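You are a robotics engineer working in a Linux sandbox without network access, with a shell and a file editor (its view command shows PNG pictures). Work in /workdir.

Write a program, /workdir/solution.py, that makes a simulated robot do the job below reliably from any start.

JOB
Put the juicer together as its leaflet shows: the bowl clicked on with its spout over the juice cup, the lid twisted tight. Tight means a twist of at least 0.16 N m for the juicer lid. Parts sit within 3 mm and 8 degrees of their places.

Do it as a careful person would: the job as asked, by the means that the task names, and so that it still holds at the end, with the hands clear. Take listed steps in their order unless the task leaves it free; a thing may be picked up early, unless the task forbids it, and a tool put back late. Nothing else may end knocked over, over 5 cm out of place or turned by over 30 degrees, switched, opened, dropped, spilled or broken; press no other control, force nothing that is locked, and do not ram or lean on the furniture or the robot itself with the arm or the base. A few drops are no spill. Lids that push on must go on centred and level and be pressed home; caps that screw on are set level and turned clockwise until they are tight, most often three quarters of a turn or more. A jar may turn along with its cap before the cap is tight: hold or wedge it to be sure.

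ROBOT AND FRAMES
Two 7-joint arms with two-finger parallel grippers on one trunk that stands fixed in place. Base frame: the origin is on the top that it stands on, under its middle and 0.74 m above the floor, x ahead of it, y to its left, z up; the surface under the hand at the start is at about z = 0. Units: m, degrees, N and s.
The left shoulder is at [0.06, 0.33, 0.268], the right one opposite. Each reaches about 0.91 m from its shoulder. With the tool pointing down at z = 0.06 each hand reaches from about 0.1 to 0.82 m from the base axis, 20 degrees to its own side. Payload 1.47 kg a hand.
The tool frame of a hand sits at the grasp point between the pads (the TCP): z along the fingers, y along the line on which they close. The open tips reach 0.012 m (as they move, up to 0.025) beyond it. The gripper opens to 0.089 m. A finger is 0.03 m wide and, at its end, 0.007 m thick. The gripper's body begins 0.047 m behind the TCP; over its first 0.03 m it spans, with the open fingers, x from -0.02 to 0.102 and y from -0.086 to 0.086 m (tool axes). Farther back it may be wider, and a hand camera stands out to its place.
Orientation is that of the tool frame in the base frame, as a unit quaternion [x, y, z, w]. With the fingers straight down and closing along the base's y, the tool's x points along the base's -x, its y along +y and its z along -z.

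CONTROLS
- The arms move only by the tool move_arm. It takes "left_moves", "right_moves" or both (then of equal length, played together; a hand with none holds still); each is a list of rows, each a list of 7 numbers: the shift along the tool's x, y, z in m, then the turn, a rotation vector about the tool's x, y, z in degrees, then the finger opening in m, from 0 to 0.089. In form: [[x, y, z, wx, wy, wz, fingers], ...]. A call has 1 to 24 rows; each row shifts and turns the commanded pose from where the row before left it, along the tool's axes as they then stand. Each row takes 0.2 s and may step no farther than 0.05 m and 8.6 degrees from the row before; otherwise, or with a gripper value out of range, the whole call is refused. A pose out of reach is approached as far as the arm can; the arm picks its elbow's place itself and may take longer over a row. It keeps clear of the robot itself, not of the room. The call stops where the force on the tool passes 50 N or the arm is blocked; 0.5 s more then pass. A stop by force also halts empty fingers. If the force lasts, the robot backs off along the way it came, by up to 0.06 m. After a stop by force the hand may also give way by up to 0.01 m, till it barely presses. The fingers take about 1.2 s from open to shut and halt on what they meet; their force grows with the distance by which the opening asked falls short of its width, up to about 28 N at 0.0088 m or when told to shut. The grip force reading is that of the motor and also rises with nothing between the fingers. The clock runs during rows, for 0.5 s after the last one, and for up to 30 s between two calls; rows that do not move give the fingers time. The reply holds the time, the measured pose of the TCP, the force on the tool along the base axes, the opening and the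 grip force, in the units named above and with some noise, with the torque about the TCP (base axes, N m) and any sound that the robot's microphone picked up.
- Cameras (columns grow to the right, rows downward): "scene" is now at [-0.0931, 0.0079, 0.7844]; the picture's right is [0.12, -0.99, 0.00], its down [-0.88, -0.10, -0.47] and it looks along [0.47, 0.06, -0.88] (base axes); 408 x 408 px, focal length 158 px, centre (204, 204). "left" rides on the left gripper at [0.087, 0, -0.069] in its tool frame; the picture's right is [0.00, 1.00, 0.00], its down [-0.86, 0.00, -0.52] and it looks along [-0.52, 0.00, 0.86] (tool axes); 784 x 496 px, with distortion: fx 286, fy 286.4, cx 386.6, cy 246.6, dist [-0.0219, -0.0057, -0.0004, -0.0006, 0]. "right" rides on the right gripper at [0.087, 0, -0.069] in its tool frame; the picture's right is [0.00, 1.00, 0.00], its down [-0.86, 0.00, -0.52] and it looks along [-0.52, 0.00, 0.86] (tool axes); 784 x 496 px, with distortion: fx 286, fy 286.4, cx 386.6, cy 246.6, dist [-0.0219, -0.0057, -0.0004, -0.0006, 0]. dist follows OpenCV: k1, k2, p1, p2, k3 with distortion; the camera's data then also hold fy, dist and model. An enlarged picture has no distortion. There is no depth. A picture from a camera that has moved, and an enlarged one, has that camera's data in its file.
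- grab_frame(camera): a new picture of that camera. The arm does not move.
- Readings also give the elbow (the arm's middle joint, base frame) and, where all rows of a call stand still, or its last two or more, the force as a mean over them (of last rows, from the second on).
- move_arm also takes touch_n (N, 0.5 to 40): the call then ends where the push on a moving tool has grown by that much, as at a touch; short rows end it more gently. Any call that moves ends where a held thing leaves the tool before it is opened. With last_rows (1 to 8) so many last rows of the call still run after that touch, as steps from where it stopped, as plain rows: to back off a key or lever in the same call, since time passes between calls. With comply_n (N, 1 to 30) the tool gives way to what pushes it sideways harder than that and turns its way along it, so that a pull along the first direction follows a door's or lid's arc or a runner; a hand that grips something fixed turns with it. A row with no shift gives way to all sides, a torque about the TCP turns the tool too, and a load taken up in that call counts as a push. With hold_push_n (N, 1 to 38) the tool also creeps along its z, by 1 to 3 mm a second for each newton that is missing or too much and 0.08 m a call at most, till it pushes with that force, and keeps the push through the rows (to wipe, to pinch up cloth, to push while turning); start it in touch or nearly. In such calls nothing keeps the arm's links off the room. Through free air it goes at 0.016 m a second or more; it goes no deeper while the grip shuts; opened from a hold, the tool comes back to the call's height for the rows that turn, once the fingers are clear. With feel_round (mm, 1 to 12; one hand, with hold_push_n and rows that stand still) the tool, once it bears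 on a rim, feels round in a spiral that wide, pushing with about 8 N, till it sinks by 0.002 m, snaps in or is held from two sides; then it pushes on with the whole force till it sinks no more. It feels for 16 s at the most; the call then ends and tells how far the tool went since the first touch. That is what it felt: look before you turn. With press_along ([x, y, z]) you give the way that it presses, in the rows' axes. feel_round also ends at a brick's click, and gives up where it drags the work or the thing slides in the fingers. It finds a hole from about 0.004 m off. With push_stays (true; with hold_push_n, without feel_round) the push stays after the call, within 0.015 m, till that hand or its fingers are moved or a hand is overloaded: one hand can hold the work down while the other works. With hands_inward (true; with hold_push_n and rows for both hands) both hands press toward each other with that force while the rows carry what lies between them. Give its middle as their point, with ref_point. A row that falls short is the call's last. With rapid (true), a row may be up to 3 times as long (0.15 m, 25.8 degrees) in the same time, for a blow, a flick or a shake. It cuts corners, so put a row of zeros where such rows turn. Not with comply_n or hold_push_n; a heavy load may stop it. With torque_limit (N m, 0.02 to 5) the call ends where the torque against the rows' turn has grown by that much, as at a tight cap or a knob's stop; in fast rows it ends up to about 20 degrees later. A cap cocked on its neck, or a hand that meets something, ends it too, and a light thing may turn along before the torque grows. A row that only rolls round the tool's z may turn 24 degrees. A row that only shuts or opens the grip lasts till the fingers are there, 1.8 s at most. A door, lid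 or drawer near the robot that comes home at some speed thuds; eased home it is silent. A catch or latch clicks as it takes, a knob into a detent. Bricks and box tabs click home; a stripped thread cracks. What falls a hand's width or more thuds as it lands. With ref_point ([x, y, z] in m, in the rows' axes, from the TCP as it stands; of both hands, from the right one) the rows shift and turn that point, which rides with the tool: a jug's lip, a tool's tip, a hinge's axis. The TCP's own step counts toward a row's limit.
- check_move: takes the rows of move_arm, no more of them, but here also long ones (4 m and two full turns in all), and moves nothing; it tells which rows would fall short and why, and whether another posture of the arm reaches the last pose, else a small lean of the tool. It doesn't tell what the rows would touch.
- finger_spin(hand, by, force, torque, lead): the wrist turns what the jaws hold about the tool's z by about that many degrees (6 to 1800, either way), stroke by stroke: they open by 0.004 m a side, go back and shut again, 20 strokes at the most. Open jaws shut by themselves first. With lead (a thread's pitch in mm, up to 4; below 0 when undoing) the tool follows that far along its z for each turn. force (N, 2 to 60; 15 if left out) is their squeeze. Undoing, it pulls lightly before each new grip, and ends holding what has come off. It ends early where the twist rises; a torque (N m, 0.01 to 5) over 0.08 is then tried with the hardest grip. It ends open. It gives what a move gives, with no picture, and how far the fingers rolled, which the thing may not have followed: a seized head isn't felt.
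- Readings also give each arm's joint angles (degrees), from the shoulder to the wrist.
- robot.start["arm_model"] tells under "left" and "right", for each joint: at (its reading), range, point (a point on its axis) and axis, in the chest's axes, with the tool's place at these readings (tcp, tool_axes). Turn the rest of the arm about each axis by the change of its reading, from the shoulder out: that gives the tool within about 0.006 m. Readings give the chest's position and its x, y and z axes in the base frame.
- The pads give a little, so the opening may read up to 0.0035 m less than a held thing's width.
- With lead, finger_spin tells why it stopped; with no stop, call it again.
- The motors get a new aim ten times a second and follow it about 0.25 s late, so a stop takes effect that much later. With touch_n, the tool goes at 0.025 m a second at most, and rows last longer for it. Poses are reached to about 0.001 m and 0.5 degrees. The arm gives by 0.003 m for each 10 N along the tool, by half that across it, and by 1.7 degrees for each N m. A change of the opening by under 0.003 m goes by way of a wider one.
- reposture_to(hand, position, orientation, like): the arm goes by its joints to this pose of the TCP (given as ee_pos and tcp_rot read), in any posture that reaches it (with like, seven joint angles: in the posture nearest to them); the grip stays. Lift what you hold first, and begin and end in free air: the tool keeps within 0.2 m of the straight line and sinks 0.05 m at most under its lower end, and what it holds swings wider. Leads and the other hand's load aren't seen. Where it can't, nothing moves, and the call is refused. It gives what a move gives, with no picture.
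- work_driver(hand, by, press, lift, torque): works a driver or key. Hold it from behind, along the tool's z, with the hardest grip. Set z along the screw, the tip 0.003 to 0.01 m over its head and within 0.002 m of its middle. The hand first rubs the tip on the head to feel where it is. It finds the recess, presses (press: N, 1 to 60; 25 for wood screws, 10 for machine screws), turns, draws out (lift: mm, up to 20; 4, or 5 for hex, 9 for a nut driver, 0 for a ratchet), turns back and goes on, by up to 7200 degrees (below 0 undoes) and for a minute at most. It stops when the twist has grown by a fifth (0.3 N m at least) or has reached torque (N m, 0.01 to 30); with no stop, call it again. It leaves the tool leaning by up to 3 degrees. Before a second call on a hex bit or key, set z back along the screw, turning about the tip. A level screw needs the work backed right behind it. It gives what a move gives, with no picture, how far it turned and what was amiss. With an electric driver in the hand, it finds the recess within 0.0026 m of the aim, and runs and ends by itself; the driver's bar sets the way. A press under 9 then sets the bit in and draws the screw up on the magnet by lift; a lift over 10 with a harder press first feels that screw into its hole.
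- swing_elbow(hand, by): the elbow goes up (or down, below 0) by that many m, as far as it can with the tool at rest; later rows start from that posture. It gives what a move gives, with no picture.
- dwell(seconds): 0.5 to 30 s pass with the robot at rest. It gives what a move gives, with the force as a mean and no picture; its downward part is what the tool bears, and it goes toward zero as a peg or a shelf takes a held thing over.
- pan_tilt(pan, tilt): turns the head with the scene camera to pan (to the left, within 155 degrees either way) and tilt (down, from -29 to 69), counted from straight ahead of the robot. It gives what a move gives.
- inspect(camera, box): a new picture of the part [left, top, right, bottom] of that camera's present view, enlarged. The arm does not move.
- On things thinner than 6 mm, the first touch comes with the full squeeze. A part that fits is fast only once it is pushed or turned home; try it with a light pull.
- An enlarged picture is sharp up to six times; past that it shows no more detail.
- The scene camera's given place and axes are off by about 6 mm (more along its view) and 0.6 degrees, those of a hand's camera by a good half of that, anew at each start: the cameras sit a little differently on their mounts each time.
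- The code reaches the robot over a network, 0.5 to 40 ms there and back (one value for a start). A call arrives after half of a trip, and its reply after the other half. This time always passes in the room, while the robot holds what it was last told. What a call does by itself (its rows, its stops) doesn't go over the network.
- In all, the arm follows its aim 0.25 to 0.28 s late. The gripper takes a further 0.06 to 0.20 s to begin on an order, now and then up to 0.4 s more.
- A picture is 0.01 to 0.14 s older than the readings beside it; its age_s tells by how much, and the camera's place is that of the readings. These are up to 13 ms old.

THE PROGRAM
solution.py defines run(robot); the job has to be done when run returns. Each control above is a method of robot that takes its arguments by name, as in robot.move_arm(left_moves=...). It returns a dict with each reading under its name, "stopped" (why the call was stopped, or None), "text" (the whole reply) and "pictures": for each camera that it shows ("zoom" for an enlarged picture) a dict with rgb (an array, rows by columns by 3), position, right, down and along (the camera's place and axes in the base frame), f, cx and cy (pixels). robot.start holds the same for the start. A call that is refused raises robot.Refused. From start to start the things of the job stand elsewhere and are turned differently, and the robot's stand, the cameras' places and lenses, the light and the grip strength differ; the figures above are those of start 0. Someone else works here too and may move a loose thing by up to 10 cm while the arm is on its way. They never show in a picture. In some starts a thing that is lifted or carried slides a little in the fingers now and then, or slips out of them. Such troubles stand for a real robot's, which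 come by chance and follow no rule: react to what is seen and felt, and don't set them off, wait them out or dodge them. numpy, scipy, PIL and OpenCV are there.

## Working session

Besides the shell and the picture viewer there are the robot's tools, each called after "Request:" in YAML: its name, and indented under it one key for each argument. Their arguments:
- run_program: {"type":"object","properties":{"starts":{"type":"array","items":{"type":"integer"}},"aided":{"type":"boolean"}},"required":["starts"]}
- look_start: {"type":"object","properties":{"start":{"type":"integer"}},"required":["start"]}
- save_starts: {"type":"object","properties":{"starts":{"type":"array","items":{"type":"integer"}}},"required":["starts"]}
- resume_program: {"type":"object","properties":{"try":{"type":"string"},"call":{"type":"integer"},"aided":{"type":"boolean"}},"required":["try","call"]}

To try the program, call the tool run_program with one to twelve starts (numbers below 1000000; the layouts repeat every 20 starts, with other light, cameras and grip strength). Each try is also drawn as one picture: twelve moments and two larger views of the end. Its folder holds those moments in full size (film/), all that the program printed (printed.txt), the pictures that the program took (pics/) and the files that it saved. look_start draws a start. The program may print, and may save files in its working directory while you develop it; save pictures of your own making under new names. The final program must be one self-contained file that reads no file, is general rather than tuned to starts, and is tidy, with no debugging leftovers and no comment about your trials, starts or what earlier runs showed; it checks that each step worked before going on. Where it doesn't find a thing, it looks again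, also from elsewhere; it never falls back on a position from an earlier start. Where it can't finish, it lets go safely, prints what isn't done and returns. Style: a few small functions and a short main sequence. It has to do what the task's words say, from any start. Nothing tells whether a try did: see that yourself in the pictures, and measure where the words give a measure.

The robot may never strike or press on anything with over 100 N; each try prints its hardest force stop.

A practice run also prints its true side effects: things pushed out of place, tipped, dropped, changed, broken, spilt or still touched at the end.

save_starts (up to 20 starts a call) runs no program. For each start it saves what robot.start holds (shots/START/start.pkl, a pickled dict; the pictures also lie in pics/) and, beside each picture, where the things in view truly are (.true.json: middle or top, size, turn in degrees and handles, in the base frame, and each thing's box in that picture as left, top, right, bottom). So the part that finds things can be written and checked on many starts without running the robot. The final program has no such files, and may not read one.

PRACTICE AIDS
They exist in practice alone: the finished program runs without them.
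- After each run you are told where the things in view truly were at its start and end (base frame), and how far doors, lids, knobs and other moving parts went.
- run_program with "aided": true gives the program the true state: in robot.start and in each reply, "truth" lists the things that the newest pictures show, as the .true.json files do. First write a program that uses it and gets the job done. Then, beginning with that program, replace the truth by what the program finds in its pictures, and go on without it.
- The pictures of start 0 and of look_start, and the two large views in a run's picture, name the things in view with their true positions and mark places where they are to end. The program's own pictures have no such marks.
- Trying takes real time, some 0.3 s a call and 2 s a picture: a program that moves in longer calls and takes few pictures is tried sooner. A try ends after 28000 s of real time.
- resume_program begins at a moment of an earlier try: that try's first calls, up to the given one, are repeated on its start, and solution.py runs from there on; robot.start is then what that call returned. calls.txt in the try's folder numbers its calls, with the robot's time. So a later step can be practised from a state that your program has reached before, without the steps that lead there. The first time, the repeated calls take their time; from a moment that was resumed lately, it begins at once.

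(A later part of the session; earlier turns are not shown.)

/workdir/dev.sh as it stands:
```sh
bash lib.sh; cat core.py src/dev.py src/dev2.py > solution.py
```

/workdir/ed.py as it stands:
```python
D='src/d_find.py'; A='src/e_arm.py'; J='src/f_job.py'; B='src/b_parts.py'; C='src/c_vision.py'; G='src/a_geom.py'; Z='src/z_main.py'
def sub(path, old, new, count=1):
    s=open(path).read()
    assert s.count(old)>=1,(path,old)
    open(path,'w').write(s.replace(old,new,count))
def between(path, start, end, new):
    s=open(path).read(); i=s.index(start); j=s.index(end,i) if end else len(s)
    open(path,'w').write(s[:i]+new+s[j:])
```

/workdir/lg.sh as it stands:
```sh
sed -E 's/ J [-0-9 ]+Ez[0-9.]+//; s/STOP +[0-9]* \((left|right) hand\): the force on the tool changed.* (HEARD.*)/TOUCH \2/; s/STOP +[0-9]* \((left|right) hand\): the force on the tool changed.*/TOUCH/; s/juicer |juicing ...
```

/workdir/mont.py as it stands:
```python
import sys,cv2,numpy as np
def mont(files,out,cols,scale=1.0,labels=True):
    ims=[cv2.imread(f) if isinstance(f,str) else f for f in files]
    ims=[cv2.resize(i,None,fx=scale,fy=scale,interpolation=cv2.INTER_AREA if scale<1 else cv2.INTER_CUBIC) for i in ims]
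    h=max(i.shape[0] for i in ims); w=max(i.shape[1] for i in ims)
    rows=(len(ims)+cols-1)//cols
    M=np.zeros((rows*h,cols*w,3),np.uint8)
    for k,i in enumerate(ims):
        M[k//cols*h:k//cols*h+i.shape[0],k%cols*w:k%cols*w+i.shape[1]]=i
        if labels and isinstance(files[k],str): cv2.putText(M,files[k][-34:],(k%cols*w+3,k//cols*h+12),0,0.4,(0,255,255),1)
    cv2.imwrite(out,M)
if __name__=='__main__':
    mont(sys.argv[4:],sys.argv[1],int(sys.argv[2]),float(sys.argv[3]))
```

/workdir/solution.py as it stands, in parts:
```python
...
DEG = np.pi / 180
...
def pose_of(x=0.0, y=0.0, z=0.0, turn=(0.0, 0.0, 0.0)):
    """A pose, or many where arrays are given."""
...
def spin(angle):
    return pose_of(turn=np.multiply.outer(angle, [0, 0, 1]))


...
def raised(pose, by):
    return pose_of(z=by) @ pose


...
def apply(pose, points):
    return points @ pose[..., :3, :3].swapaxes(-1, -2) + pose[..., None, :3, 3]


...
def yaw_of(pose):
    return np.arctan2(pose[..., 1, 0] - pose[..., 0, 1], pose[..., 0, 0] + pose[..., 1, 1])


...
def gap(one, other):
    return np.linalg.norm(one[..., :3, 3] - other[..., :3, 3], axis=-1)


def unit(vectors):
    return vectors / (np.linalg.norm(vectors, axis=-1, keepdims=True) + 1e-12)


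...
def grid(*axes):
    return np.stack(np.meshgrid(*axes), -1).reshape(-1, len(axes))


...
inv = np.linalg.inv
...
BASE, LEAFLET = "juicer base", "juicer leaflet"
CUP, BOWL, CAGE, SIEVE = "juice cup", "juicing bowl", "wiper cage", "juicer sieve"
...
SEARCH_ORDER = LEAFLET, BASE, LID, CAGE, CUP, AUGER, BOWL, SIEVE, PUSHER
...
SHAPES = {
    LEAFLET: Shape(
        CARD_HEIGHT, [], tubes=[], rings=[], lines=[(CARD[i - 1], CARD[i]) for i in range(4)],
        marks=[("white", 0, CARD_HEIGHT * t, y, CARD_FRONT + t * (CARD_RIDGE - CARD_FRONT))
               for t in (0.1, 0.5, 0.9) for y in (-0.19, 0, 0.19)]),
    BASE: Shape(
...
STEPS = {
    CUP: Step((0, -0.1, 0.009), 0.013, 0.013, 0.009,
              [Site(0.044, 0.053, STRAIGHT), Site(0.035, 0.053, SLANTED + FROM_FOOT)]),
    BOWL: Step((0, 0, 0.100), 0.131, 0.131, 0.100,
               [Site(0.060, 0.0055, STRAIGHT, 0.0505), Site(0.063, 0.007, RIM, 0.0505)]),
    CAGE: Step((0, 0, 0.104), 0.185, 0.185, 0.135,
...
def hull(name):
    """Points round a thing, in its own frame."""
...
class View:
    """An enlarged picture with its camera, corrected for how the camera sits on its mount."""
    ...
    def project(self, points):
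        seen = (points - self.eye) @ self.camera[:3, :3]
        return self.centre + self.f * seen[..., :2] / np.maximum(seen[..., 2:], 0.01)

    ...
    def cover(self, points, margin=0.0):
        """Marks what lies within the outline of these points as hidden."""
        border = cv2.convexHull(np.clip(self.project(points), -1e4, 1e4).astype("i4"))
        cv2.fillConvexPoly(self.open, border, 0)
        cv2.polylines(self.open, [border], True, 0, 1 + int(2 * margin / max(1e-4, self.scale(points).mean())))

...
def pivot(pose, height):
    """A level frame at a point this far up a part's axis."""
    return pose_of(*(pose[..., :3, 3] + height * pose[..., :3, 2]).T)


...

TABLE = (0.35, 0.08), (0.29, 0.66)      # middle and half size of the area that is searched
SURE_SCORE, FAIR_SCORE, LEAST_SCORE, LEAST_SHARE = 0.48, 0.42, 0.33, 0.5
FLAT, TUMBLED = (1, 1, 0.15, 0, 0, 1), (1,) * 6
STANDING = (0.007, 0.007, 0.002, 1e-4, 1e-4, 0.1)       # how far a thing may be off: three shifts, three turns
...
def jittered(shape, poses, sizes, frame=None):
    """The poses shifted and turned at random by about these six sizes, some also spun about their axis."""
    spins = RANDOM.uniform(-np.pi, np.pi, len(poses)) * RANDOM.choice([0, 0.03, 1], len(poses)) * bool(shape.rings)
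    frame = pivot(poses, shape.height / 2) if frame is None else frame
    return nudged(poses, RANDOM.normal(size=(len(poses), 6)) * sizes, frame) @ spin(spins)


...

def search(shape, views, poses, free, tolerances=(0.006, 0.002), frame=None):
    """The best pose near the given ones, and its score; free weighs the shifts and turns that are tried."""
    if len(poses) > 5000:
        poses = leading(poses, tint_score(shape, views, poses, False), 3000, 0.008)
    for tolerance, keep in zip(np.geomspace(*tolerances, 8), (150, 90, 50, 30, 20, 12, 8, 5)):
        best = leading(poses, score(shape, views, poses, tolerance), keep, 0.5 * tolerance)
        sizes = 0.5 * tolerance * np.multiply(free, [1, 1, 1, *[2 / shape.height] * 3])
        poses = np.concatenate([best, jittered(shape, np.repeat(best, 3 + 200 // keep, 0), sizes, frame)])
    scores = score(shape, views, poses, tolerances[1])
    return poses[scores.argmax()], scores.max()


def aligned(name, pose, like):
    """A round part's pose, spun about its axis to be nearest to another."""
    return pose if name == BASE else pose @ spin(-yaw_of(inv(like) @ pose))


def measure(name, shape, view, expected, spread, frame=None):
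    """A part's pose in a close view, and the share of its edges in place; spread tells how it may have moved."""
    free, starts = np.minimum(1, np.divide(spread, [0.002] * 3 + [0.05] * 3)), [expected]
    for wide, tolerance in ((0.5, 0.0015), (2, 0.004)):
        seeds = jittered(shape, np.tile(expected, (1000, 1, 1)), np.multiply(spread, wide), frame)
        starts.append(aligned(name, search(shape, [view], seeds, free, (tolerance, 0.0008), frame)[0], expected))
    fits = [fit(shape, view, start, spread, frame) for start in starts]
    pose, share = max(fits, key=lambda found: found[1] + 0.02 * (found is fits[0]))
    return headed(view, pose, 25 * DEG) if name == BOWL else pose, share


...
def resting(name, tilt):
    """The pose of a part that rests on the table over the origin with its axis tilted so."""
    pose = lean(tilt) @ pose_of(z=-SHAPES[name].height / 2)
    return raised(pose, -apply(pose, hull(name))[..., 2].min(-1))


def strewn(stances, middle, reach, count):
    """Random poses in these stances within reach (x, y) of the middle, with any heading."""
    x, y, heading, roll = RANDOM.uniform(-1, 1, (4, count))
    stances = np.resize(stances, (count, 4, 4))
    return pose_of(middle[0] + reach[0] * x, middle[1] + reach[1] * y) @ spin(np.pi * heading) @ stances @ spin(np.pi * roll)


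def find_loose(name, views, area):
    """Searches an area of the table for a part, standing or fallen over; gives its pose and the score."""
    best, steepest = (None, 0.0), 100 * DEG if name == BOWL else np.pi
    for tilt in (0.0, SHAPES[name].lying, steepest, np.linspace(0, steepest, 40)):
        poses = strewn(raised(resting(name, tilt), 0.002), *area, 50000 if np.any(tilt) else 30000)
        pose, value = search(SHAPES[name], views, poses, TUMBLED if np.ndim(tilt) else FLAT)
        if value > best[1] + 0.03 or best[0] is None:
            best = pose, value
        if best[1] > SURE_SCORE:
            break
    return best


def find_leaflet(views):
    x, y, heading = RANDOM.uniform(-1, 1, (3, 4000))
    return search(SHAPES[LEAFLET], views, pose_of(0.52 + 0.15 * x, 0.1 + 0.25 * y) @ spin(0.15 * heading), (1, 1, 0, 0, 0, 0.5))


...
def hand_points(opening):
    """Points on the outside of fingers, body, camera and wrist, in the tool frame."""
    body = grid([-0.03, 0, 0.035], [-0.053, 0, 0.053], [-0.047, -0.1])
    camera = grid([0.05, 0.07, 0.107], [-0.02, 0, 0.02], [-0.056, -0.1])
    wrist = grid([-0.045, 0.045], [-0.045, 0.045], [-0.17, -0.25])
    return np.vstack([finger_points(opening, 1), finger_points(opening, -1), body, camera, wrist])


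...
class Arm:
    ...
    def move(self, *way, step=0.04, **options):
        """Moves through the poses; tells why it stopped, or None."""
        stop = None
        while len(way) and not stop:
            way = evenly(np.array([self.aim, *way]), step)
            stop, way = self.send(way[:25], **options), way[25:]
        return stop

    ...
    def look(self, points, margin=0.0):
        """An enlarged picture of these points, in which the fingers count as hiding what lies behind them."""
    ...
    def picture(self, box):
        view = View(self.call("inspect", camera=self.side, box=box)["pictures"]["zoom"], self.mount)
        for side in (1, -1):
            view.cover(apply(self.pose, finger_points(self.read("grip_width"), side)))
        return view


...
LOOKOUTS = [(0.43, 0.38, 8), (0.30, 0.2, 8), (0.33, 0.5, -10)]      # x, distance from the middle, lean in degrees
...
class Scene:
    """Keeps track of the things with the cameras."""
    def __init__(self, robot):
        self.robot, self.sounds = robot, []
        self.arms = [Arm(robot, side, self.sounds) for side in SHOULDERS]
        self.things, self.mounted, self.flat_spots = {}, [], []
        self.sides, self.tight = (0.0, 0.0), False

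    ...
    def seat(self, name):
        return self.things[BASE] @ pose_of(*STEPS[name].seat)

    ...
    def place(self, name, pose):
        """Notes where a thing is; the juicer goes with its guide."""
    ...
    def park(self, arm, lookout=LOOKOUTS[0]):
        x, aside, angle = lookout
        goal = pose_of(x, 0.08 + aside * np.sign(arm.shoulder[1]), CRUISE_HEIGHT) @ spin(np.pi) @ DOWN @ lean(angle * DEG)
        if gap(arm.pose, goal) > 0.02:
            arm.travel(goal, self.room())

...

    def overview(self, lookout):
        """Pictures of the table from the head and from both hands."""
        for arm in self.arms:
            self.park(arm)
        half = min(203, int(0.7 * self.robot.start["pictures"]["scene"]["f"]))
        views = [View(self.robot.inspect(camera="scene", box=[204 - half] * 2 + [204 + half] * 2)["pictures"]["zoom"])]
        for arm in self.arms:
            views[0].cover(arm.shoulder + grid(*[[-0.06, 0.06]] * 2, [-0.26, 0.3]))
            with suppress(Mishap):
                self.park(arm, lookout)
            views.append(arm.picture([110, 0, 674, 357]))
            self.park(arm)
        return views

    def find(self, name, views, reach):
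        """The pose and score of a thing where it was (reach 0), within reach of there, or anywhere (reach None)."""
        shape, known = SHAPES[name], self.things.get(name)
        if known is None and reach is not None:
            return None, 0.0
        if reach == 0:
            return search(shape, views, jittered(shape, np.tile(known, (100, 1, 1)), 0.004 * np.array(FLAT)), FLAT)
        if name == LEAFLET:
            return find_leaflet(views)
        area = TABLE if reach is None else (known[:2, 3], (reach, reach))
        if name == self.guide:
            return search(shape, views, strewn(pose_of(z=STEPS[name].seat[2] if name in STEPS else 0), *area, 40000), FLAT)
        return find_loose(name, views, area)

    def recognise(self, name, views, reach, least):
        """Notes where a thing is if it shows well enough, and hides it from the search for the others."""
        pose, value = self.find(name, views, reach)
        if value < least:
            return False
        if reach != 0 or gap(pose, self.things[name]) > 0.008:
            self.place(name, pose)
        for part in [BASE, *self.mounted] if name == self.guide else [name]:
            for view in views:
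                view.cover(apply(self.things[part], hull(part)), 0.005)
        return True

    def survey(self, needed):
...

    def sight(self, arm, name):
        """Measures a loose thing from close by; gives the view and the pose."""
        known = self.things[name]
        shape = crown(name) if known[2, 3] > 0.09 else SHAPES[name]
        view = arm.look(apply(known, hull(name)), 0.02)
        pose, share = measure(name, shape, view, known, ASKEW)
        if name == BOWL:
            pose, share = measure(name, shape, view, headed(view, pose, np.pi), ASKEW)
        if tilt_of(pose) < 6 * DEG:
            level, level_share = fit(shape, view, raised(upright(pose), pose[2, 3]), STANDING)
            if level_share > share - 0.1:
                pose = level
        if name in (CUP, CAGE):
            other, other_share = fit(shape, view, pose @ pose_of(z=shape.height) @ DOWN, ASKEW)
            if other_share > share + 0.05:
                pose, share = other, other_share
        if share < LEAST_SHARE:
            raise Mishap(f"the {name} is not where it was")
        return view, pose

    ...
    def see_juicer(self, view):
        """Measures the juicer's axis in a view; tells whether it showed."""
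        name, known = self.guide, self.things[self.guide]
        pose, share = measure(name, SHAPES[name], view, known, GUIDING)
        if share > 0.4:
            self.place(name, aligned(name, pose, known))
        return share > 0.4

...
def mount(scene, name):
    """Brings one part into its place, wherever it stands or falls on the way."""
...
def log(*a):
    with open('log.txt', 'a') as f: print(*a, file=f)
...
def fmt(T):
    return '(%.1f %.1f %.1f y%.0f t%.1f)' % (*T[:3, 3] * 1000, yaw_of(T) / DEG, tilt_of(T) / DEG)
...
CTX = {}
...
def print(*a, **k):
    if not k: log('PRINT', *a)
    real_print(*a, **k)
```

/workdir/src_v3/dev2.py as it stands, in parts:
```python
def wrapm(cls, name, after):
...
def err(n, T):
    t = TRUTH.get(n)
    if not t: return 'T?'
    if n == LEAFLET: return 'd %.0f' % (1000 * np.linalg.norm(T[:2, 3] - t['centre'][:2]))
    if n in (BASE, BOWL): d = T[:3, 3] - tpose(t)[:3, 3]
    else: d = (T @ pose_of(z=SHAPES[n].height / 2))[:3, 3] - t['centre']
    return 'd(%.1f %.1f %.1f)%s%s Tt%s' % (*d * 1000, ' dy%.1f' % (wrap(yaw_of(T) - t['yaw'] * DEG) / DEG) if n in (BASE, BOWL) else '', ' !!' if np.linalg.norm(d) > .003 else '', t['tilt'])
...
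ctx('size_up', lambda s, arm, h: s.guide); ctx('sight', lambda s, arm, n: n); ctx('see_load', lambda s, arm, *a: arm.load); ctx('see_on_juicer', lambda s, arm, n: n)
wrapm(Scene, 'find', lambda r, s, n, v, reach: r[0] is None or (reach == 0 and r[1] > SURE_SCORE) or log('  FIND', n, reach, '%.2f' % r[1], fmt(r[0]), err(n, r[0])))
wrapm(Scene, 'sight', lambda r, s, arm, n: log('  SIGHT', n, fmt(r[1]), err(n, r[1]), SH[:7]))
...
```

```bash
cd /workdir && cat > /tmp/e1.py <<'EOF'
from ed import *
sub(D,'''TABLE = (0.35, 0.08), (0.29, 0.66)      # middle and half size of the area that is searched
SURE_SCORE, FAIR_SCORE, LEAST_SCORE, LEAST_SHARE = 0.48, 0.42, 0.33, 0.5
''','''TABLE = (0.29, 0.08), (0.35, 0.66)      # middle and half size of the area that is searched
SURE_SCORE, FAIR_SCORE, LEAST_SCORE, LEAST_SHARE = 0.48, 0.4, 0.3, 0.5
COARSE, FINE = (0.006, 0.002), (0.004, 0.0012)          # first and last tolerance of a search
''')
sub(D,"free, tolerances=(0.006, 0.002), frame=None","free, tolerances=COARSE, frame=None")
sub(D,'''def aligned(name, pose, like):
    """A round part's pose, spun about its axis to be nearest to another."""
    return pose if name == BASE else pose @ spin(-yaw_of(inv(like) @ pose))
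''','''def aligned(pose, like):
    """A pose, spun about its axis to be nearest to another."""
    return pose @ spin(-yaw_of(inv(like) @ pose))
''')
sub(D,"aligned(name, search(","aligned(search(")
between(D,"def find_loose(","def find_leaflet",'''def search_around(name, views, pose, tolerances):
    """The best pose and score of a thing that is about there, in about that stance."""
    shape = SHAPES[name]
    return search(shape, views, jittered(shape, np.tile(pose, (300, 1, 1)), 0.004 * np.array(FLAT)), FLAT, tolerances)


def search_table(name, views, area, tolerances):
    """For each stance of a part, the likeliest first: its best pose in an area, and the score less a toll for being unlikely."""
    steepest = 100 * DEG if name == BOWL else np.pi
    count = int(np.clip(4e5 * np.prod(area[1]), 2000, 50000))
    for tilt, toll in ((0.0, 0.0), (SHAPES[name].lying, 0.02), (steepest, 0.04), (np.linspace(0, steepest, 40), 0.1)):
        poses = strewn(raised(resting(name, tilt), 0.002), *area, count)
        pose, value = search(SHAPES[name], views, poses, TUMBLED if np.ndim(tilt) else FLAT, tolerances)
        yield pose, value - toll


''')
between(J,"    def overview(self","    def sight(self",'''    def overview(self, lookout):
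        """Pictures of the table from the head and from both hands, which stay at the lookout."""
        for arm in self.arms:
            self.park(arm)
        half = min(203, int(0.7 * self.robot.start["pictures"]["scene"]["f"]))
        views = [View(self.robot.inspect(camera="scene", box=[204 - half] * 2 + [204 + half] * 2)["pictures"]["zoom"])]
        for arm in self.arms:
            views[0].cover(arm.shoulder + grid(*[[-0.06, 0.06]] * 2, [-0.26, 0.3]))
            with suppress(Mishap):
                self.park(arm, lookout)
            views.append(arm.picture([110, 0, 674, 357]))
        self.recognised = []
        return views

    def candidates(self, name, views, reach):
        """Poses and scores for a thing where it was (reach 0), within reach of there, or anywhere (reach None)."""
        known = self.things.get(name)
        if known is None and reach is not None:
            return []
        if reach == 0:
            return [search_around(name, views, known, COARSE)]
        if name == LEAFLET:
            return [find_leaflet(views)]
        area = TABLE if reach is None else (known[:2, 3], (reach, reach))
        if name == self.guide:
            return [search(SHAPES[name], views, strewn(pose_of(z=STEPS[name].seat[2] if name in STEPS else 0), *area, 40000), FLAT)]
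        return search_table(name, views, area, COARSE)

    def examine(self, name, pose, settled):
        """A candidate's pose and score by enlarged pictures from both hands; other stances are tried unless it is settled."""
        views = [arm.look(apply(pose, hull(name)), 0.025) for arm in self.arms]
        for view, part in product(views, self.recognised):
            view.cover(apply(self.things[part], hull(part)), 0.005)
        finds = [search_around(name, views, pose, FINE)]
        if not settled:
            finds = search_table(name, views, (pivot(pose, SHAPES[name].height / 2)[:2, 3], (0.02, 0.02)), FINE)
        return max(finds, key=lambda find: find[1])

    def recognise(self, name, views, reach, least):
        """Notes where a thing is if it shows well enough, and hides it from the search for the others."""
        for pose, value in self.candidates(name, views, reach):
            if name != LEAFLET and value > 0.2 and (reach != 0 or value < SURE_SCORE):
                pose, value = self.examine(name, pose, reach == 0 or name == self.guide)
            if value > (LEAST_SCORE if name == LEAFLET else least):
                break
        else:
            return False
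        if reach != 0 or gap(pose, self.things[name]) > 0.008:
            self.place(name, pose)
        parts = [BASE, *self.mounted] if name == self.guide else [name]
        self.recognised += parts
        for view, part in product(views, parts):
            view.cover(apply(self.things[part], hull(part)), 0.005)
        return True

    def survey(self, needed):
        """Finds the things anew, looking from other places too while a needed one is missing; gives the missing ones."""
        wanted = [self.guide if name == BASE else name for name in SEARCH_ORDER if name not in self.mounted]
        missing = set(needed)
        for least, lookout in product((SURE_SCORE, FAIR_SCORE), LOOKOUTS):
            views, unseen = self.overview(lookout), wanted
            for reach in (0, 0.17, None):
                unseen = [name for name in unseen if not self.recognise(name, views, reach, least)]
            missing &= set(unseen)
            if not missing:
                break
        for arm in self.arms:
            self.park(arm)
        return missing

''')
sub(J,"self.things, self.mounted, self.flat_spots = {}, [], []","self.things, self.mounted, self.recognised, self.flat_spots = {}, [], [], []")
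sub(J,"self.place(name, aligned(name, pose, known))","self.place(name, aligned(pose, known))")
sub('src/dev2.py',"wrapm(Scene, 'find', lambda r, s, n, v, reach: r[0] is None or (reach == 0 and r[1] > SURE_SCORE) or log('  FIND', n, reach, '%.2f' % r[1], fmt(r[0]), err(n, r[0])))",
'''real_cand = Scene.candidates
def candidates(s, n, v, reach):
    for r in real_cand(s, n, v, reach):
        if not (reach == 0 and r[1] > SURE_SCORE): log('  FIND', n, reach, '%.2f' % r[1], fmt(r[0]), err(n, r[0]))
        CTX.update(name=n, mounts=[a.mount.copy() for a in s.arms], things=dict(s.things), recognised=list(s.recognised), cand=r[0])
        yield r
Scene.candidates = candidates
wrapm(Scene, 'examine', lambda r, s, n, p, st: log('    EXAM', n, '%.2f' % r[1], fmt(r[0]), err(n, r[0])))''')
EOF
python /tmp/e1.py && bash dev.sh && cat > /tmp/probe.py <<'EOF'

def real_run(robot):
    scene = Scene(robot)
    for arm in scene.arms:
        arm.move(raised(arm.pose, 0.4 - arm.pose[2, 3]))
    robot.pan_tilt(pan=8, tilt=55)
    log('missing', scene.survey(SHAPES))
    views = scene.overview(LOOKOUTS[0])
    for n in SHAPES:
        scene.recognised.append(n)
        for v in views: v.cover(apply(scene.things[n], hull(n)), 0.005)
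    log('PHANTOMS')
    for n in STEPS:
        c = sorted(search_table(n, views, TABLE, COARSE), key=lambda r: -r[1])
        for pose, value in c[:1]:
            log('  PH', n, '%.2f' % value, fmt(pose))
            CTX.update(name=n, cand=pose, things=dict(scene.things), recognised=list(scene.recognised))
            scene.examine(n, pose, False)
EOF
cat /tmp/probe.py >> solution.py
```

```text
(no output)
```

Request:
run_program:
  starts: [1,7]
  aided: true

```text
start 1: the program ran to its end; ended at 110 s after 47 calls; force stops 0; side effects: none; picture: runs/025_start1/film.png
truly, at the start (base frame, m): juicer base middle [0.241, 0.175, 0.066], turned -31.0 degrees; wiper cage middle [0.366, 0.589, 0.042], turned -90.0 degrees; juicer sieve middle [0.445, -0.305, 0.043], turned -89.0 degrees; auger middle [0.177, -0.004, 0.039], turned -122.0 degrees; pusher middle [0.168, 0.494, 0.042], turned 107.0 degrees; juice cup middle [0.244, 0.601, 0.037], turned -9.0 degrees; juicing bowl middle [0.419, -0.184, 0.047], turned -89.0 degrees; juicer lid middle [0.362, 0.459, 0.041], turned -90.0 degrees; juicer leaflet middle [0.5, 0.139, 0.133], turned -90.0 degrees; right juicer tray middle [0.344, -0.232, 0.006], turned -89.0 degrees
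truly, at the end (base frame, m): juicer base middle [0.241, 0.175, 0.066], turned -31.0 degrees; wiper cage middle [0.366, 0.589, 0.042], turned -90.0 degrees; juicer sieve middle [0.445, -0.305, 0.043], turned -89.0 degrees; auger middle [0.177, -0.004, 0.039], turned -122.0 degrees; pusher middle [0.168, 0.494, 0.042], turned 107.0 degrees; juice cup middle [0.244, 0.601, 0.037], turned -9.0 degrees; juicing bowl middle [0.419, -0.184, 0.047], turned -89.0 degrees; juicer lid middle [0.362, 0.459, 0.041], turned -90.0 degrees; right juicer tray middle [0.344, -0.232, 0.006], turned -89.0 degrees

start 7: the program ran to its end; ended at 110 s after 46 calls; force stops 0; side effects: none; picture: runs/025_start7/film.png
truly, at the start (base frame, m): juicer base middle [0.191, 0.107, 0.066], turned 49.0 degrees; wiper cage middle [0.426, 0.499, 0.042], turned -13.0 degrees; juicer sieve middle [0.32, -0.427, 0.043], turned -67.0 degrees; auger middle [0.541, -0.304, 0.039], turned 115.0 degrees; pusher middle [0.24, 0.447, 0.042], turned -105.0 degrees; juice cup middle [0.267, 0.346, 0.037], turned -104.0 degrees; juicing bowl middle [0.293, -0.25, 0.047], turned -165.0 degrees; juicer lid middle [0.408, 0.351, 0.041], turned -90.0 degrees; juicer leaflet middle [0.496, 0.05, 0.133], turned -90.0 degrees; right juicer tray middle [0.351, -0.33, 0.006], turned -95.0 degrees; left juicer tray middle [0.313, 0.415, 0.006], turned -90.0 degrees
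truly, at the end (base frame, m): juicer base middle [0.191, 0.107, 0.066], turned 49.0 degrees; wiper cage middle [0.426, 0.499, 0.042], turned -13.0 degrees; juicer sieve middle [0.32, -0.427, 0.043], turned -67.0 degrees; auger middle [0.541, -0.304, 0.039], turned 115.0 degrees; pusher middle [0.24, 0.447, 0.042], turned -105.0 degrees; juice cup middle [0.267, 0.346, 0.037], turned -104.0 degrees; juicing bowl middle [0.293, -0.25, 0.047], turned -165.0 degrees; juicer lid middle [0.408, 0.351, 0.041], turned -90.0 degrees; right juicer tray middle [0.351, -0.33, 0.006], turned -95.0 degrees; left juicer tray middle [0.313, 0.415, 0.006], turned -90.0 degrees
```

```bash
cd /workdir && for s in 1 7; do bash lg.sh runs/025_start$s | grep -vE "park"; done
```

```text
1 1s l  (368.6 279.3 400.7 y0 t0.0) F [0.5, 0.0, 0.9] Tz 0.0 w88.8  
2 2s r  (385.2 -77.6 399.6 y0 t0.0) F [-0.1, 0.3, -0.4] Tz 0.03 w88.8  
  FIND leaflet None 0.56 (497.3 142.5 0.0 y0 t0.0) d 4
  FIND base None 0.75 (260.0 213.6 0.8 y-31 t0.0) d(0.2 7.3 0.8) dy0.3 !! Tt0
    EXAM base 0.74 (260.9 213.8 1.8 y-33 t0.0) d(1.1 7.5 1.8) dy-2.3 !! Tt0
  FIND lid None 0.62 (359.1 463.5 1.8 y0 t0.0) d(-2.9 4.5 -2.2) !! Tt0
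    EXAM lid 0.69 (360.2 463.8 1.9 y64 t0.0) d(-1.8 4.8 -2.1) !! Tt0
  FIND cage None 0.55 (364.9 595.0 3.3 y91 t0.0) d(-1.1 6.0 -0.7) !! Tt0
    EXAM cage 0.76 (364.8 594.7 3.0 y-12 t0.0) d(-1.2 5.7 -1.0) !! Tt0
  FIND cup None 0.56 (240.4 607.9 1.5 y-88 t0.0) d(-3.6 6.9 -2.5) !! Tt0
    EXAM cup 0.74 (241.2 607.6 2.6 y48 t0.0) d(-2.8 6.6 -1.4) !! Tt0
  FIND auger None 0.60 (175.8 5.3 3.1 y89 t0.0) d(-1.2 9.3 3.1) !! Tt0
    EXAM auger 0.77 (176.1 5.3 2.4 y154 t0.0) d(-0.9 9.3 2.4) !! Tt0
  FIND bowl None 0.45 (441.5 -157.0 0.8 y-89 t0.0) d(-0.6 8.1 -3.2) dy-0.3 !! Tt0
    EXAM bowl 0.62 (441.2 -157.4 2.5 y-89 t0.0) d(-1.0 7.7 -1.5) dy-0.2 !! Tt0
  FIND sieve None 0.56 (444.6 -299.5 4.7 y-43 t0.0) d(-0.4 5.5 0.7) !! Tt0
    EXAM sieve 0.54 (444.7 -299.3 2.8 y38 t0.0) d(-0.3 5.7 -1.2) !! Tt0
  FIND pusher None 0.57 (163.0 499.9 -0.1 y44 t0.0) d(-5.0 5.9 -4.1) !! Tt0
    EXAM pusher 0.76 (163.3 499.8 1.3 y13 t0.0) d(-4.7 5.8 -2.7) !! Tt0
missing set()
PHANTOMS
  PH cup 0.32 (369.0 477.9 44.2 y59 t98.9)
    EXAM cup 0.32 (370.5 465.5 46.3 y1 t98.5) d(159.2 -135.5 4.5) !! Tt0
  PH bowl 0.42 (494.9 -500.2 92.5 y76 t90.0)
    EXAM bowl 0.24 (494.2 -497.1 92.1 y100 t90.0) d(52.0 -332.0 88.1) dy-171.0 !! Tt0
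  PH cage 0.13 (513.0 -256.8 51.2 y141 t90.0)
    EXAM cage 0.22 (514.3 -272.4 49.8 y-40 t90.0) d(110.3 -862.1 7.8) !! Tt0
  PH sieve 0.25 (509.9 707.6 32.6 y-151 t79.0)
    EXAM sieve 0.25 (511.8 729.5 31.2 y177 t79.0) d(105.1 1034.6 -4.4) !! Tt0
  PH auger 0.15 (208.4 762.1 23.1 y93 t84.0)
    EXAM auger 0.17 (195.7 761.7 23.2 y-100 t84.0) d(-19.7 760.5 -11.8) !! Tt0
  PH lid 0.20 (443.9 733.1 58.0 y129 t119.0)
    EXAM lid 0.16 (452.9 728.2 56.9 y13 t119.0) d(113.5 246.0 -2.0) !! Tt0
  PH pusher 0.29 (436.3 -331.0 20.9 y75 t85.0)
    EXAM pusher 0.29 (436.0 -324.6 21.4 y-49 t85.0) d(305.8 -817.4 -17.3) !! Tt0
END  cup 481.8/-5 t0 bowl 413.7/-96 t0 dy-58 cage 397.2/-100 t0 ieve 543.8/-100 t0 uger 226.0/-104 t0  lid 272.6/-169 t0 sher 302.0/-183 t0
1 1s l  (352.0 171.9 399.4 y0 t0.2) F [-0.4, -0.6, -0.6] Tz -0.04 w88.5  
2 2s r  (409.6 -214.8 401.6 y0 t0.1) F [0.4, 0.4, 0.6] Tz -0.02 w88.9  
  FIND leaflet None 0.52 (492.2 52.4 0.0 y0 t0.0) d 4
  FIND base None 0.62 (166.1 117.5 -0.9 y50 t0.0) d(2.7 -13.4 -0.9) dy1.4 !! Tt0
    EXAM base 0.72 (162.5 123.8 -2.4 y49 t0.0) d(-0.9 -7.1 -2.4) dy0.1 !! Tt0
  FIND lid None 0.63 (407.7 351.2 3.6 y-138 t0.0) d(-0.3 0.2 -0.4) Tt0
    EXAM lid 0.75 (404.7 348.4 0.6 y-143 t0.0) d(-3.3 -2.6 -3.4) !! Tt0
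  FIND cage None 0.49 (423.9 496.5 1.4 y-78 t0.0) d(-2.1 -2.5 -2.6) !! Tt0
    EXAM cage 0.72 (422.7 496.3 1.1 y83 t0.0) d(-3.3 -2.7 -2.9) !! Tt0
  FIND cup None 0.55 (264.5 344.4 0.8 y45 t0.0) d(-2.5 -1.6 -3.2) !! Tt0
    EXAM cup 0.85 (262.6 342.8 -0.3 y-173 t0.0) d(-4.4 -3.2 -4.3) !! Tt0
  FIND auger None 0.62 (538.9 -305.6 1.9 y132 t0.0) d(-2.1 -1.6 1.9) !! Tt0
    EXAM auger 0.49 (539.2 -305.6 0.6 y-94 t0.0) d(-1.8 -1.6 0.6) Tt0
  FIND bowl None 0.69 (318.0 -271.5 2.1 y-165 t0.0) d(1.1 -3.6 -1.9) dy0.1 !! Tt0
    EXAM bowl 0.70 (317.6 -271.1 1.4 y-167 t0.0) d(0.6 -3.2 -2.6) dy-2.3 !! Tt0
  FIND sieve None 0.69 (323.4 -427.9 3.8 y121 t0.0) d(3.4 -0.9 -0.2) !! Tt0
    EXAM sieve 0.67 (321.6 -429.0 0.9 y-88 t0.0) d(1.6 -2.0 -3.1) !! Tt0
  FIND pusher None 0.54 (237.1 445.2 1.7 y-133 t0.0) d(-2.9 -1.8 -2.3) !! Tt0
    EXAM pusher 0.71 (235.0 444.5 -0.7 y131 t0.0) d(-5.0 -2.5 -4.7) !! Tt0
missing set()
PHANTOMS
  PH cup 0.27 (439.3 620.6 30.0 y-51 t90.0)
    EXAM cup 0.33 (437.3 626.1 29.7 y-178 t90.0) d(203.3 280.5 -7.3) !! Tt0
  PH bowl 0.45 (494.7 -574.9 91.6 y138 t90.0)
    EXAM bowl 0.30 (581.3 -567.5 91.5 y-128 t90.0) d(264.4 -299.6 87.5) dy36.7 !! Tt0
  PH cage 0.17 (497.3 633.1 48.7 y82 t90.0)
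    EXAM cage 0.21 (498.7 639.8 50.3 y-22 t90.0) d(110.7 140.7 8.3) !! Tt0
  PH sieve 0.28 (510.5 604.3 31.8 y-161 t79.0)
    EXAM sieve 0.24 (513.9 625.5 32.1 y176 t79.0) d(232.2 1052.4 -3.4) !! Tt0
  PH auger 0.28 (269.8 691.2 23.1 y-29 t84.0)
    EXAM auger 0.27 (270.7 690.5 23.3 y-158 t84.0) d(-290.1 1027.8 -11.6) !! Tt0
  PH lid 0.32 (90.1 671.5 57.4 y46 t119.0)
    EXAM lid 0.27 (75.7 668.8 57.8 y12 t119.0) d(-328.3 285.7 -1.1) !! Tt0
  PH pusher 0.28 (-6.9 41.6 20.7 y-63 t85.0)
    EXAM pusher 0.09 (-31.8 -64.9 21.5 y-152 t85.0) d(-259.7 -476.0 -17.2) !! Tt0
END  cup 282.1/-5 t0 bowl 427.4/-96 t0 dy146 cage 452.1/-100 t0 ieve 579.5/-100 t0 uger 576.0/-104 t0  lid 329.0/-169 t0 sher 325.2/-183 t0
```

```bash
cd /workdir && grep -nE "^(13[6-9]|14[0-6]) |PLAN cup left 1 \(303" runs/024_start12/log.txt | cut -c1-330; grep -A3 -E "^139 " runs/024_start12/log.txt | cut -c1-200; ls runs/024_start12/film | head -20; cat runs/024_start12/calls.txt | sed -n 138,143p | cut -c1-400
```

```text
128:137 240s l pick>travel (299.8 213.8 155.2 y-97 t40.2) F [0.7, 0.1, -0.2] Tz 0.01 w77.2 J -13 -20 59 145 -13 74 130 Ez0.55  
129:138 241s l pick>travel (299.8 212.8 91.5 y-97 t40.4) F [0.2, -1.0, 0.3] Tz 0.0 w77.2 J -22 -3 69 146 -26 68 147 Ez0.56  
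131:140 242s l pick (300.3 213.3 92.7 y-97 t39.0) F [-0.5, 0.3, -0.5] Tz 0.01 w77.2 J -21 -6 68 147 -23 66 143 Ez0.56  
132:141 243s l pick (299.9 230.9 71.8 y-97 t38.7) F [-0.9, -1.5, 0.8] Tz -0.05 w77.2 J -24 -3 67 150 -28 62 146 Ez0.56 STOP  1 (left hand): the force on the tool passed its limit at 50 N (the readings are from after the  
133:142 244s l pick (300.4 230.6 72.0 y-97 t38.8) F [0.5, 0.0, 1.4] Tz 0.05 w77.2 J -24 -2 67 150 -28 63 147 Ez0.57 STOP  2 (left hand): the force on the tool changed by as much as was asked; the commanded pose now li 
135:143 245s l let_go (300.3 193.5 118.8 y-97 t39.1) F [0.5, -0.3, 0.3] Tz 0.01 w77.2 J -19 -9 68 143 -18 71 140 Ez0.56  
136:144 246s l survey>overview>park>travel (300.4 194.6 155.5 y-97 t39.2) F [-0.4, -0.6, 0.2] Tz 0.0 w77.2 J -15 -18 62 142 -12 75 132 Ez0.56  
137:145 249s l survey>overview>park>travel (429.8 459.3 420.6 y-180 t7.9) F [-0.6, 0.3, -0.7] Tz 0.02 w77.2 J 11 -23 -24 108 -8 86 -11 Ez0.56  
00_0s.png
01_33s.png
02_58s.png
03_82s.png
04_100s.png
05_118s.png
06_135s.png
07_161s.png
08_196s.png
09_236s.png
10_278s.png
11_304s.png
138 240.6 s move_arm
139 240.6 s inspect
140 241.8 s move_arm
141 242.8 s move_arm
142 243.7 s move_arm
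143 245.1 s move_arm
```

View /workdir/runs/024_start12/film/09_236s.png

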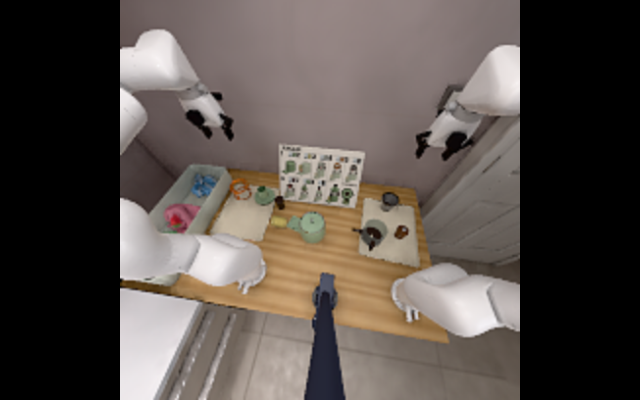

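```bash
cd /workdir && cat body.py | head -40; ls runs/024_start12/pics | sed -n 1,200p | tr '\n' ' ' | cut -c1-1500
```

```text
def run(robot):
    b = Bot(robot); T=b.truth
    for h,s in (('left',1),('right',-1)):
        p,R=b.pose(h); b.go(h,[p[0],p[1],0.42],R,tag=None)
        travel(b,h,[0.46,0.08+0.4*s,0.42],180,tag='over',still=1)
    r=robot.pan_tilt(pan=8,tilt=58); b.last=r
    b.upd(robot.grab_frame(camera='scene'))
    b.box('scene',[140,130,270,260],'scene')
    for h in ('left','right'):
        b.box(h,[60,0,400,215],'over'); b.box(h,[384,0,724,215],'over'); b.box(h,[150,0,634,306],'over')
    A=axis(T,'juicer base')
    for h,s in (('left',1),('right',-1)):
        for z,psis in ((0.32,(90,180,270)),(0.22,(270,180,90))):
            for psi in psis:
                travel(b,h,[A[0],A[1],z],az(h,A)+psi,still=1,tag=None)
                b.zoom(h,[A[0],A[1],0.07],0.11 if z>0.3 else 0.095,'base')
        b.show(h)
        b.go(h,[A[0],A[1],0.35],b.pose(h)[1],tag=None)
        travel(b,h,[0.4,0.08+0.4*s,0.4],120*s,tag=None)
000_left.json 000_left.png 000_right.json 000_right.png 000_scene.json 000_scene.png 010_zoom.json 010_zoom.png 011_zoom.json 011_zoom.png 012_zoom.json 012_zoom.png 015_zoom.json 015_zoom.png 017_zoom.json 017_zoom.png 020_zoom.json 020_zoom.png 022_zoom.json 022_zoom.png 026_zoom.json 026_zoom.png 029_zoom.json 029_zoom.png 031_zoom.json 031_zoom.png 034_zoom.json 034_zoom.png 040_zoom.json 040_zoom.png 054_zoom.json 054_zoom.png 055_zoom.json 055_zoom.png 056_zoom.json 056_zoom.png 063_zoom.json 063_zoom.png 071_zoom.json 071_zoom.png 072_zoom.json 072_zoom.png 073_zoom.json 073_zoom.png 080_zoom.json 080_zoom.png 083_zoom.json 083_zoom.png 084_zoom.json 084_zoom.png 085_zoom.json 085_zoom.png 092_zoom.json 092_zoom.png 097_zoom.json 097_zoom.png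 098_zoom.json 098_zoom.png 099_zoom.json 099_zoom.png 107_zoom.json 107_zoom.png 120_zoom.json 120_zoom.png 121_zoom.json 121_zoom.png 122_zoom.json 122_zoom.png 127_zoom.json 127_zoom.png 131_zoom.json 131_zoom.png 132_zoom.json 132_zoom.png 133_zoom.json 133_zoom.png 139_zoom.json 139_zoom.png 145_zoom.json 145_zoom.png 146_zoom.json 146_zoom.png 147_zoom.json 147_zoom.png 154_zoom.json 154_zoom.png 158_zoom.json 158_zoom.png 159_zoom.json 159_zoom.png 160_zoom.json 160_zoom.png 165_zoom.json 165_zoom.png 173_zoom.json 173_zoom.png 174_zoom.json 174_zoom.png 175_zoom.json 175_zoom.png 181_zoom.json 181_zoom.png 186_zoom.json 186_zoom.png 187_zoom.json 187_zoom.png 188_zoom.json 188_zoom.png 193_zoom.json 193_zoom.png 197_zoom.js
```

```bash
cd /workdir && bash dev.sh && cat >> solution.py <<'EOF'

def real_run(robot):
    scene = Scene(robot)
    L, R = scene.arms
    for arm in scene.arms:
        arm.move(raised(arm.pose, 0.4 - arm.pose[2, 3]))
    scene.park(R)
    robot.pan_tilt(pan=8, tilt=55)
    eye = np.array([-0.093, 0.008, 0.784]); p = np.array([0.2, 0.0, 0.42])
    d = unit(p - eye); z = unit(np.array([0.0, -1, 0]) - d * (d @ [0, -1, 0]))
    for y in (d, np.cross(z, d), -d):
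        Rm = np.array([np.cross(y, z), y, z]).T
        try:
            L.reply = robot.reposture_to(hand='left', position=[float(v) for v in p + 0.1 * z], orientation=[float(v) for v in Rotation.from_matrix(Rm).as_quat()])
        except robot.Refused as e:
            print(e); continue
        v = View(robot.inspect(camera='scene', box=[130, 130, 278, 278])['pictures']['zoom'])
        img = (v.image ** 2 * 255).astype('u1')[..., ::-1].copy()
        img = cv2.resize(img, None, fx=2, fy=2)
        for u in v.project(apply(L.pose, hand_points(0.089))): cv2.circle(img, tuple(np.round(2 * u).astype(int).tolist()), 2, (0, 0, 255), -1)
        cv2.imwrite('prof%d.png' % robot.n, img)
EOF
```

```text
(no output)
```

Request:
run_program:
  starts: [12]
  aided: true

```text
start 12: the program ran to its end; ended at 19 s after 14 calls; force stops 0; side effects: none; picture: runs/026_start12/film.png
truly, at the start (base frame, m): juicer base middle [0.293, 0.13, 0.066], turned 161.0 degrees; wiper cage middle [0.458, 0.53, 0.042], turned -90.0 degrees; juicer sieve middle [0.485, -0.278, 0.043], turned 114.0 degrees; auger middle [0.322, -0.326, 0.043], turned 78.0 degrees; pusher middle [0.403, 0.29, 0.038], turned 164.0 degrees; juice cup middle [0.346, 0.377, 0.037], turned -73.0 degrees; juicing bowl middle [0.283, -0.167, 0.047], turned 170.0 degrees; juicer lid middle [0.453, 0.4, 0.041], turned -90.0 degrees; juicer leaflet middle [0.546, 0.1, 0.133], turned -90.0 degrees; right juicer tray middle [0.352, -0.278, 0.006], turned -95.0 degrees
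truly, at the end (base frame, m): juicer base middle [0.293, 0.13, 0.066], turned 161.0 degrees; wiper cage middle [0.458, 0.53, 0.042], turned -90.0 degrees; juicer sieve middle [0.485, -0.278, 0.043], turned 114.0 degrees; auger middle [0.322, -0.326, 0.043], turned 78.0 degrees; pusher middle [0.403, 0.29, 0.038], turned 164.0 degrees; juice cup middle [0.346, 0.377, 0.037], turned -73.0 degrees; juicing bowl middle [0.283, -0.167, 0.047], turned 170.0 degrees; juicer lid middle [0.453, 0.4, 0.041], turned -90.0 degrees; right juicer tray middle [0.352, -0.278, 0.006], turned -95.0 degrees
```

```bash
cd /workdir && ls runs/026_start12/*.png; python -c "
import cv2,glob
from mont import mont
mont([cv2.imread(f)[100:750] for f in sorted(glob.glob('runs/026_start12/prof*.png'))],'v/a.png',2,1)
"
```

```text
runs/026_start12/film.png
runs/026_start12/prof11.png
runs/026_start12/prof7.png
runs/026_start12/prof9.png
```

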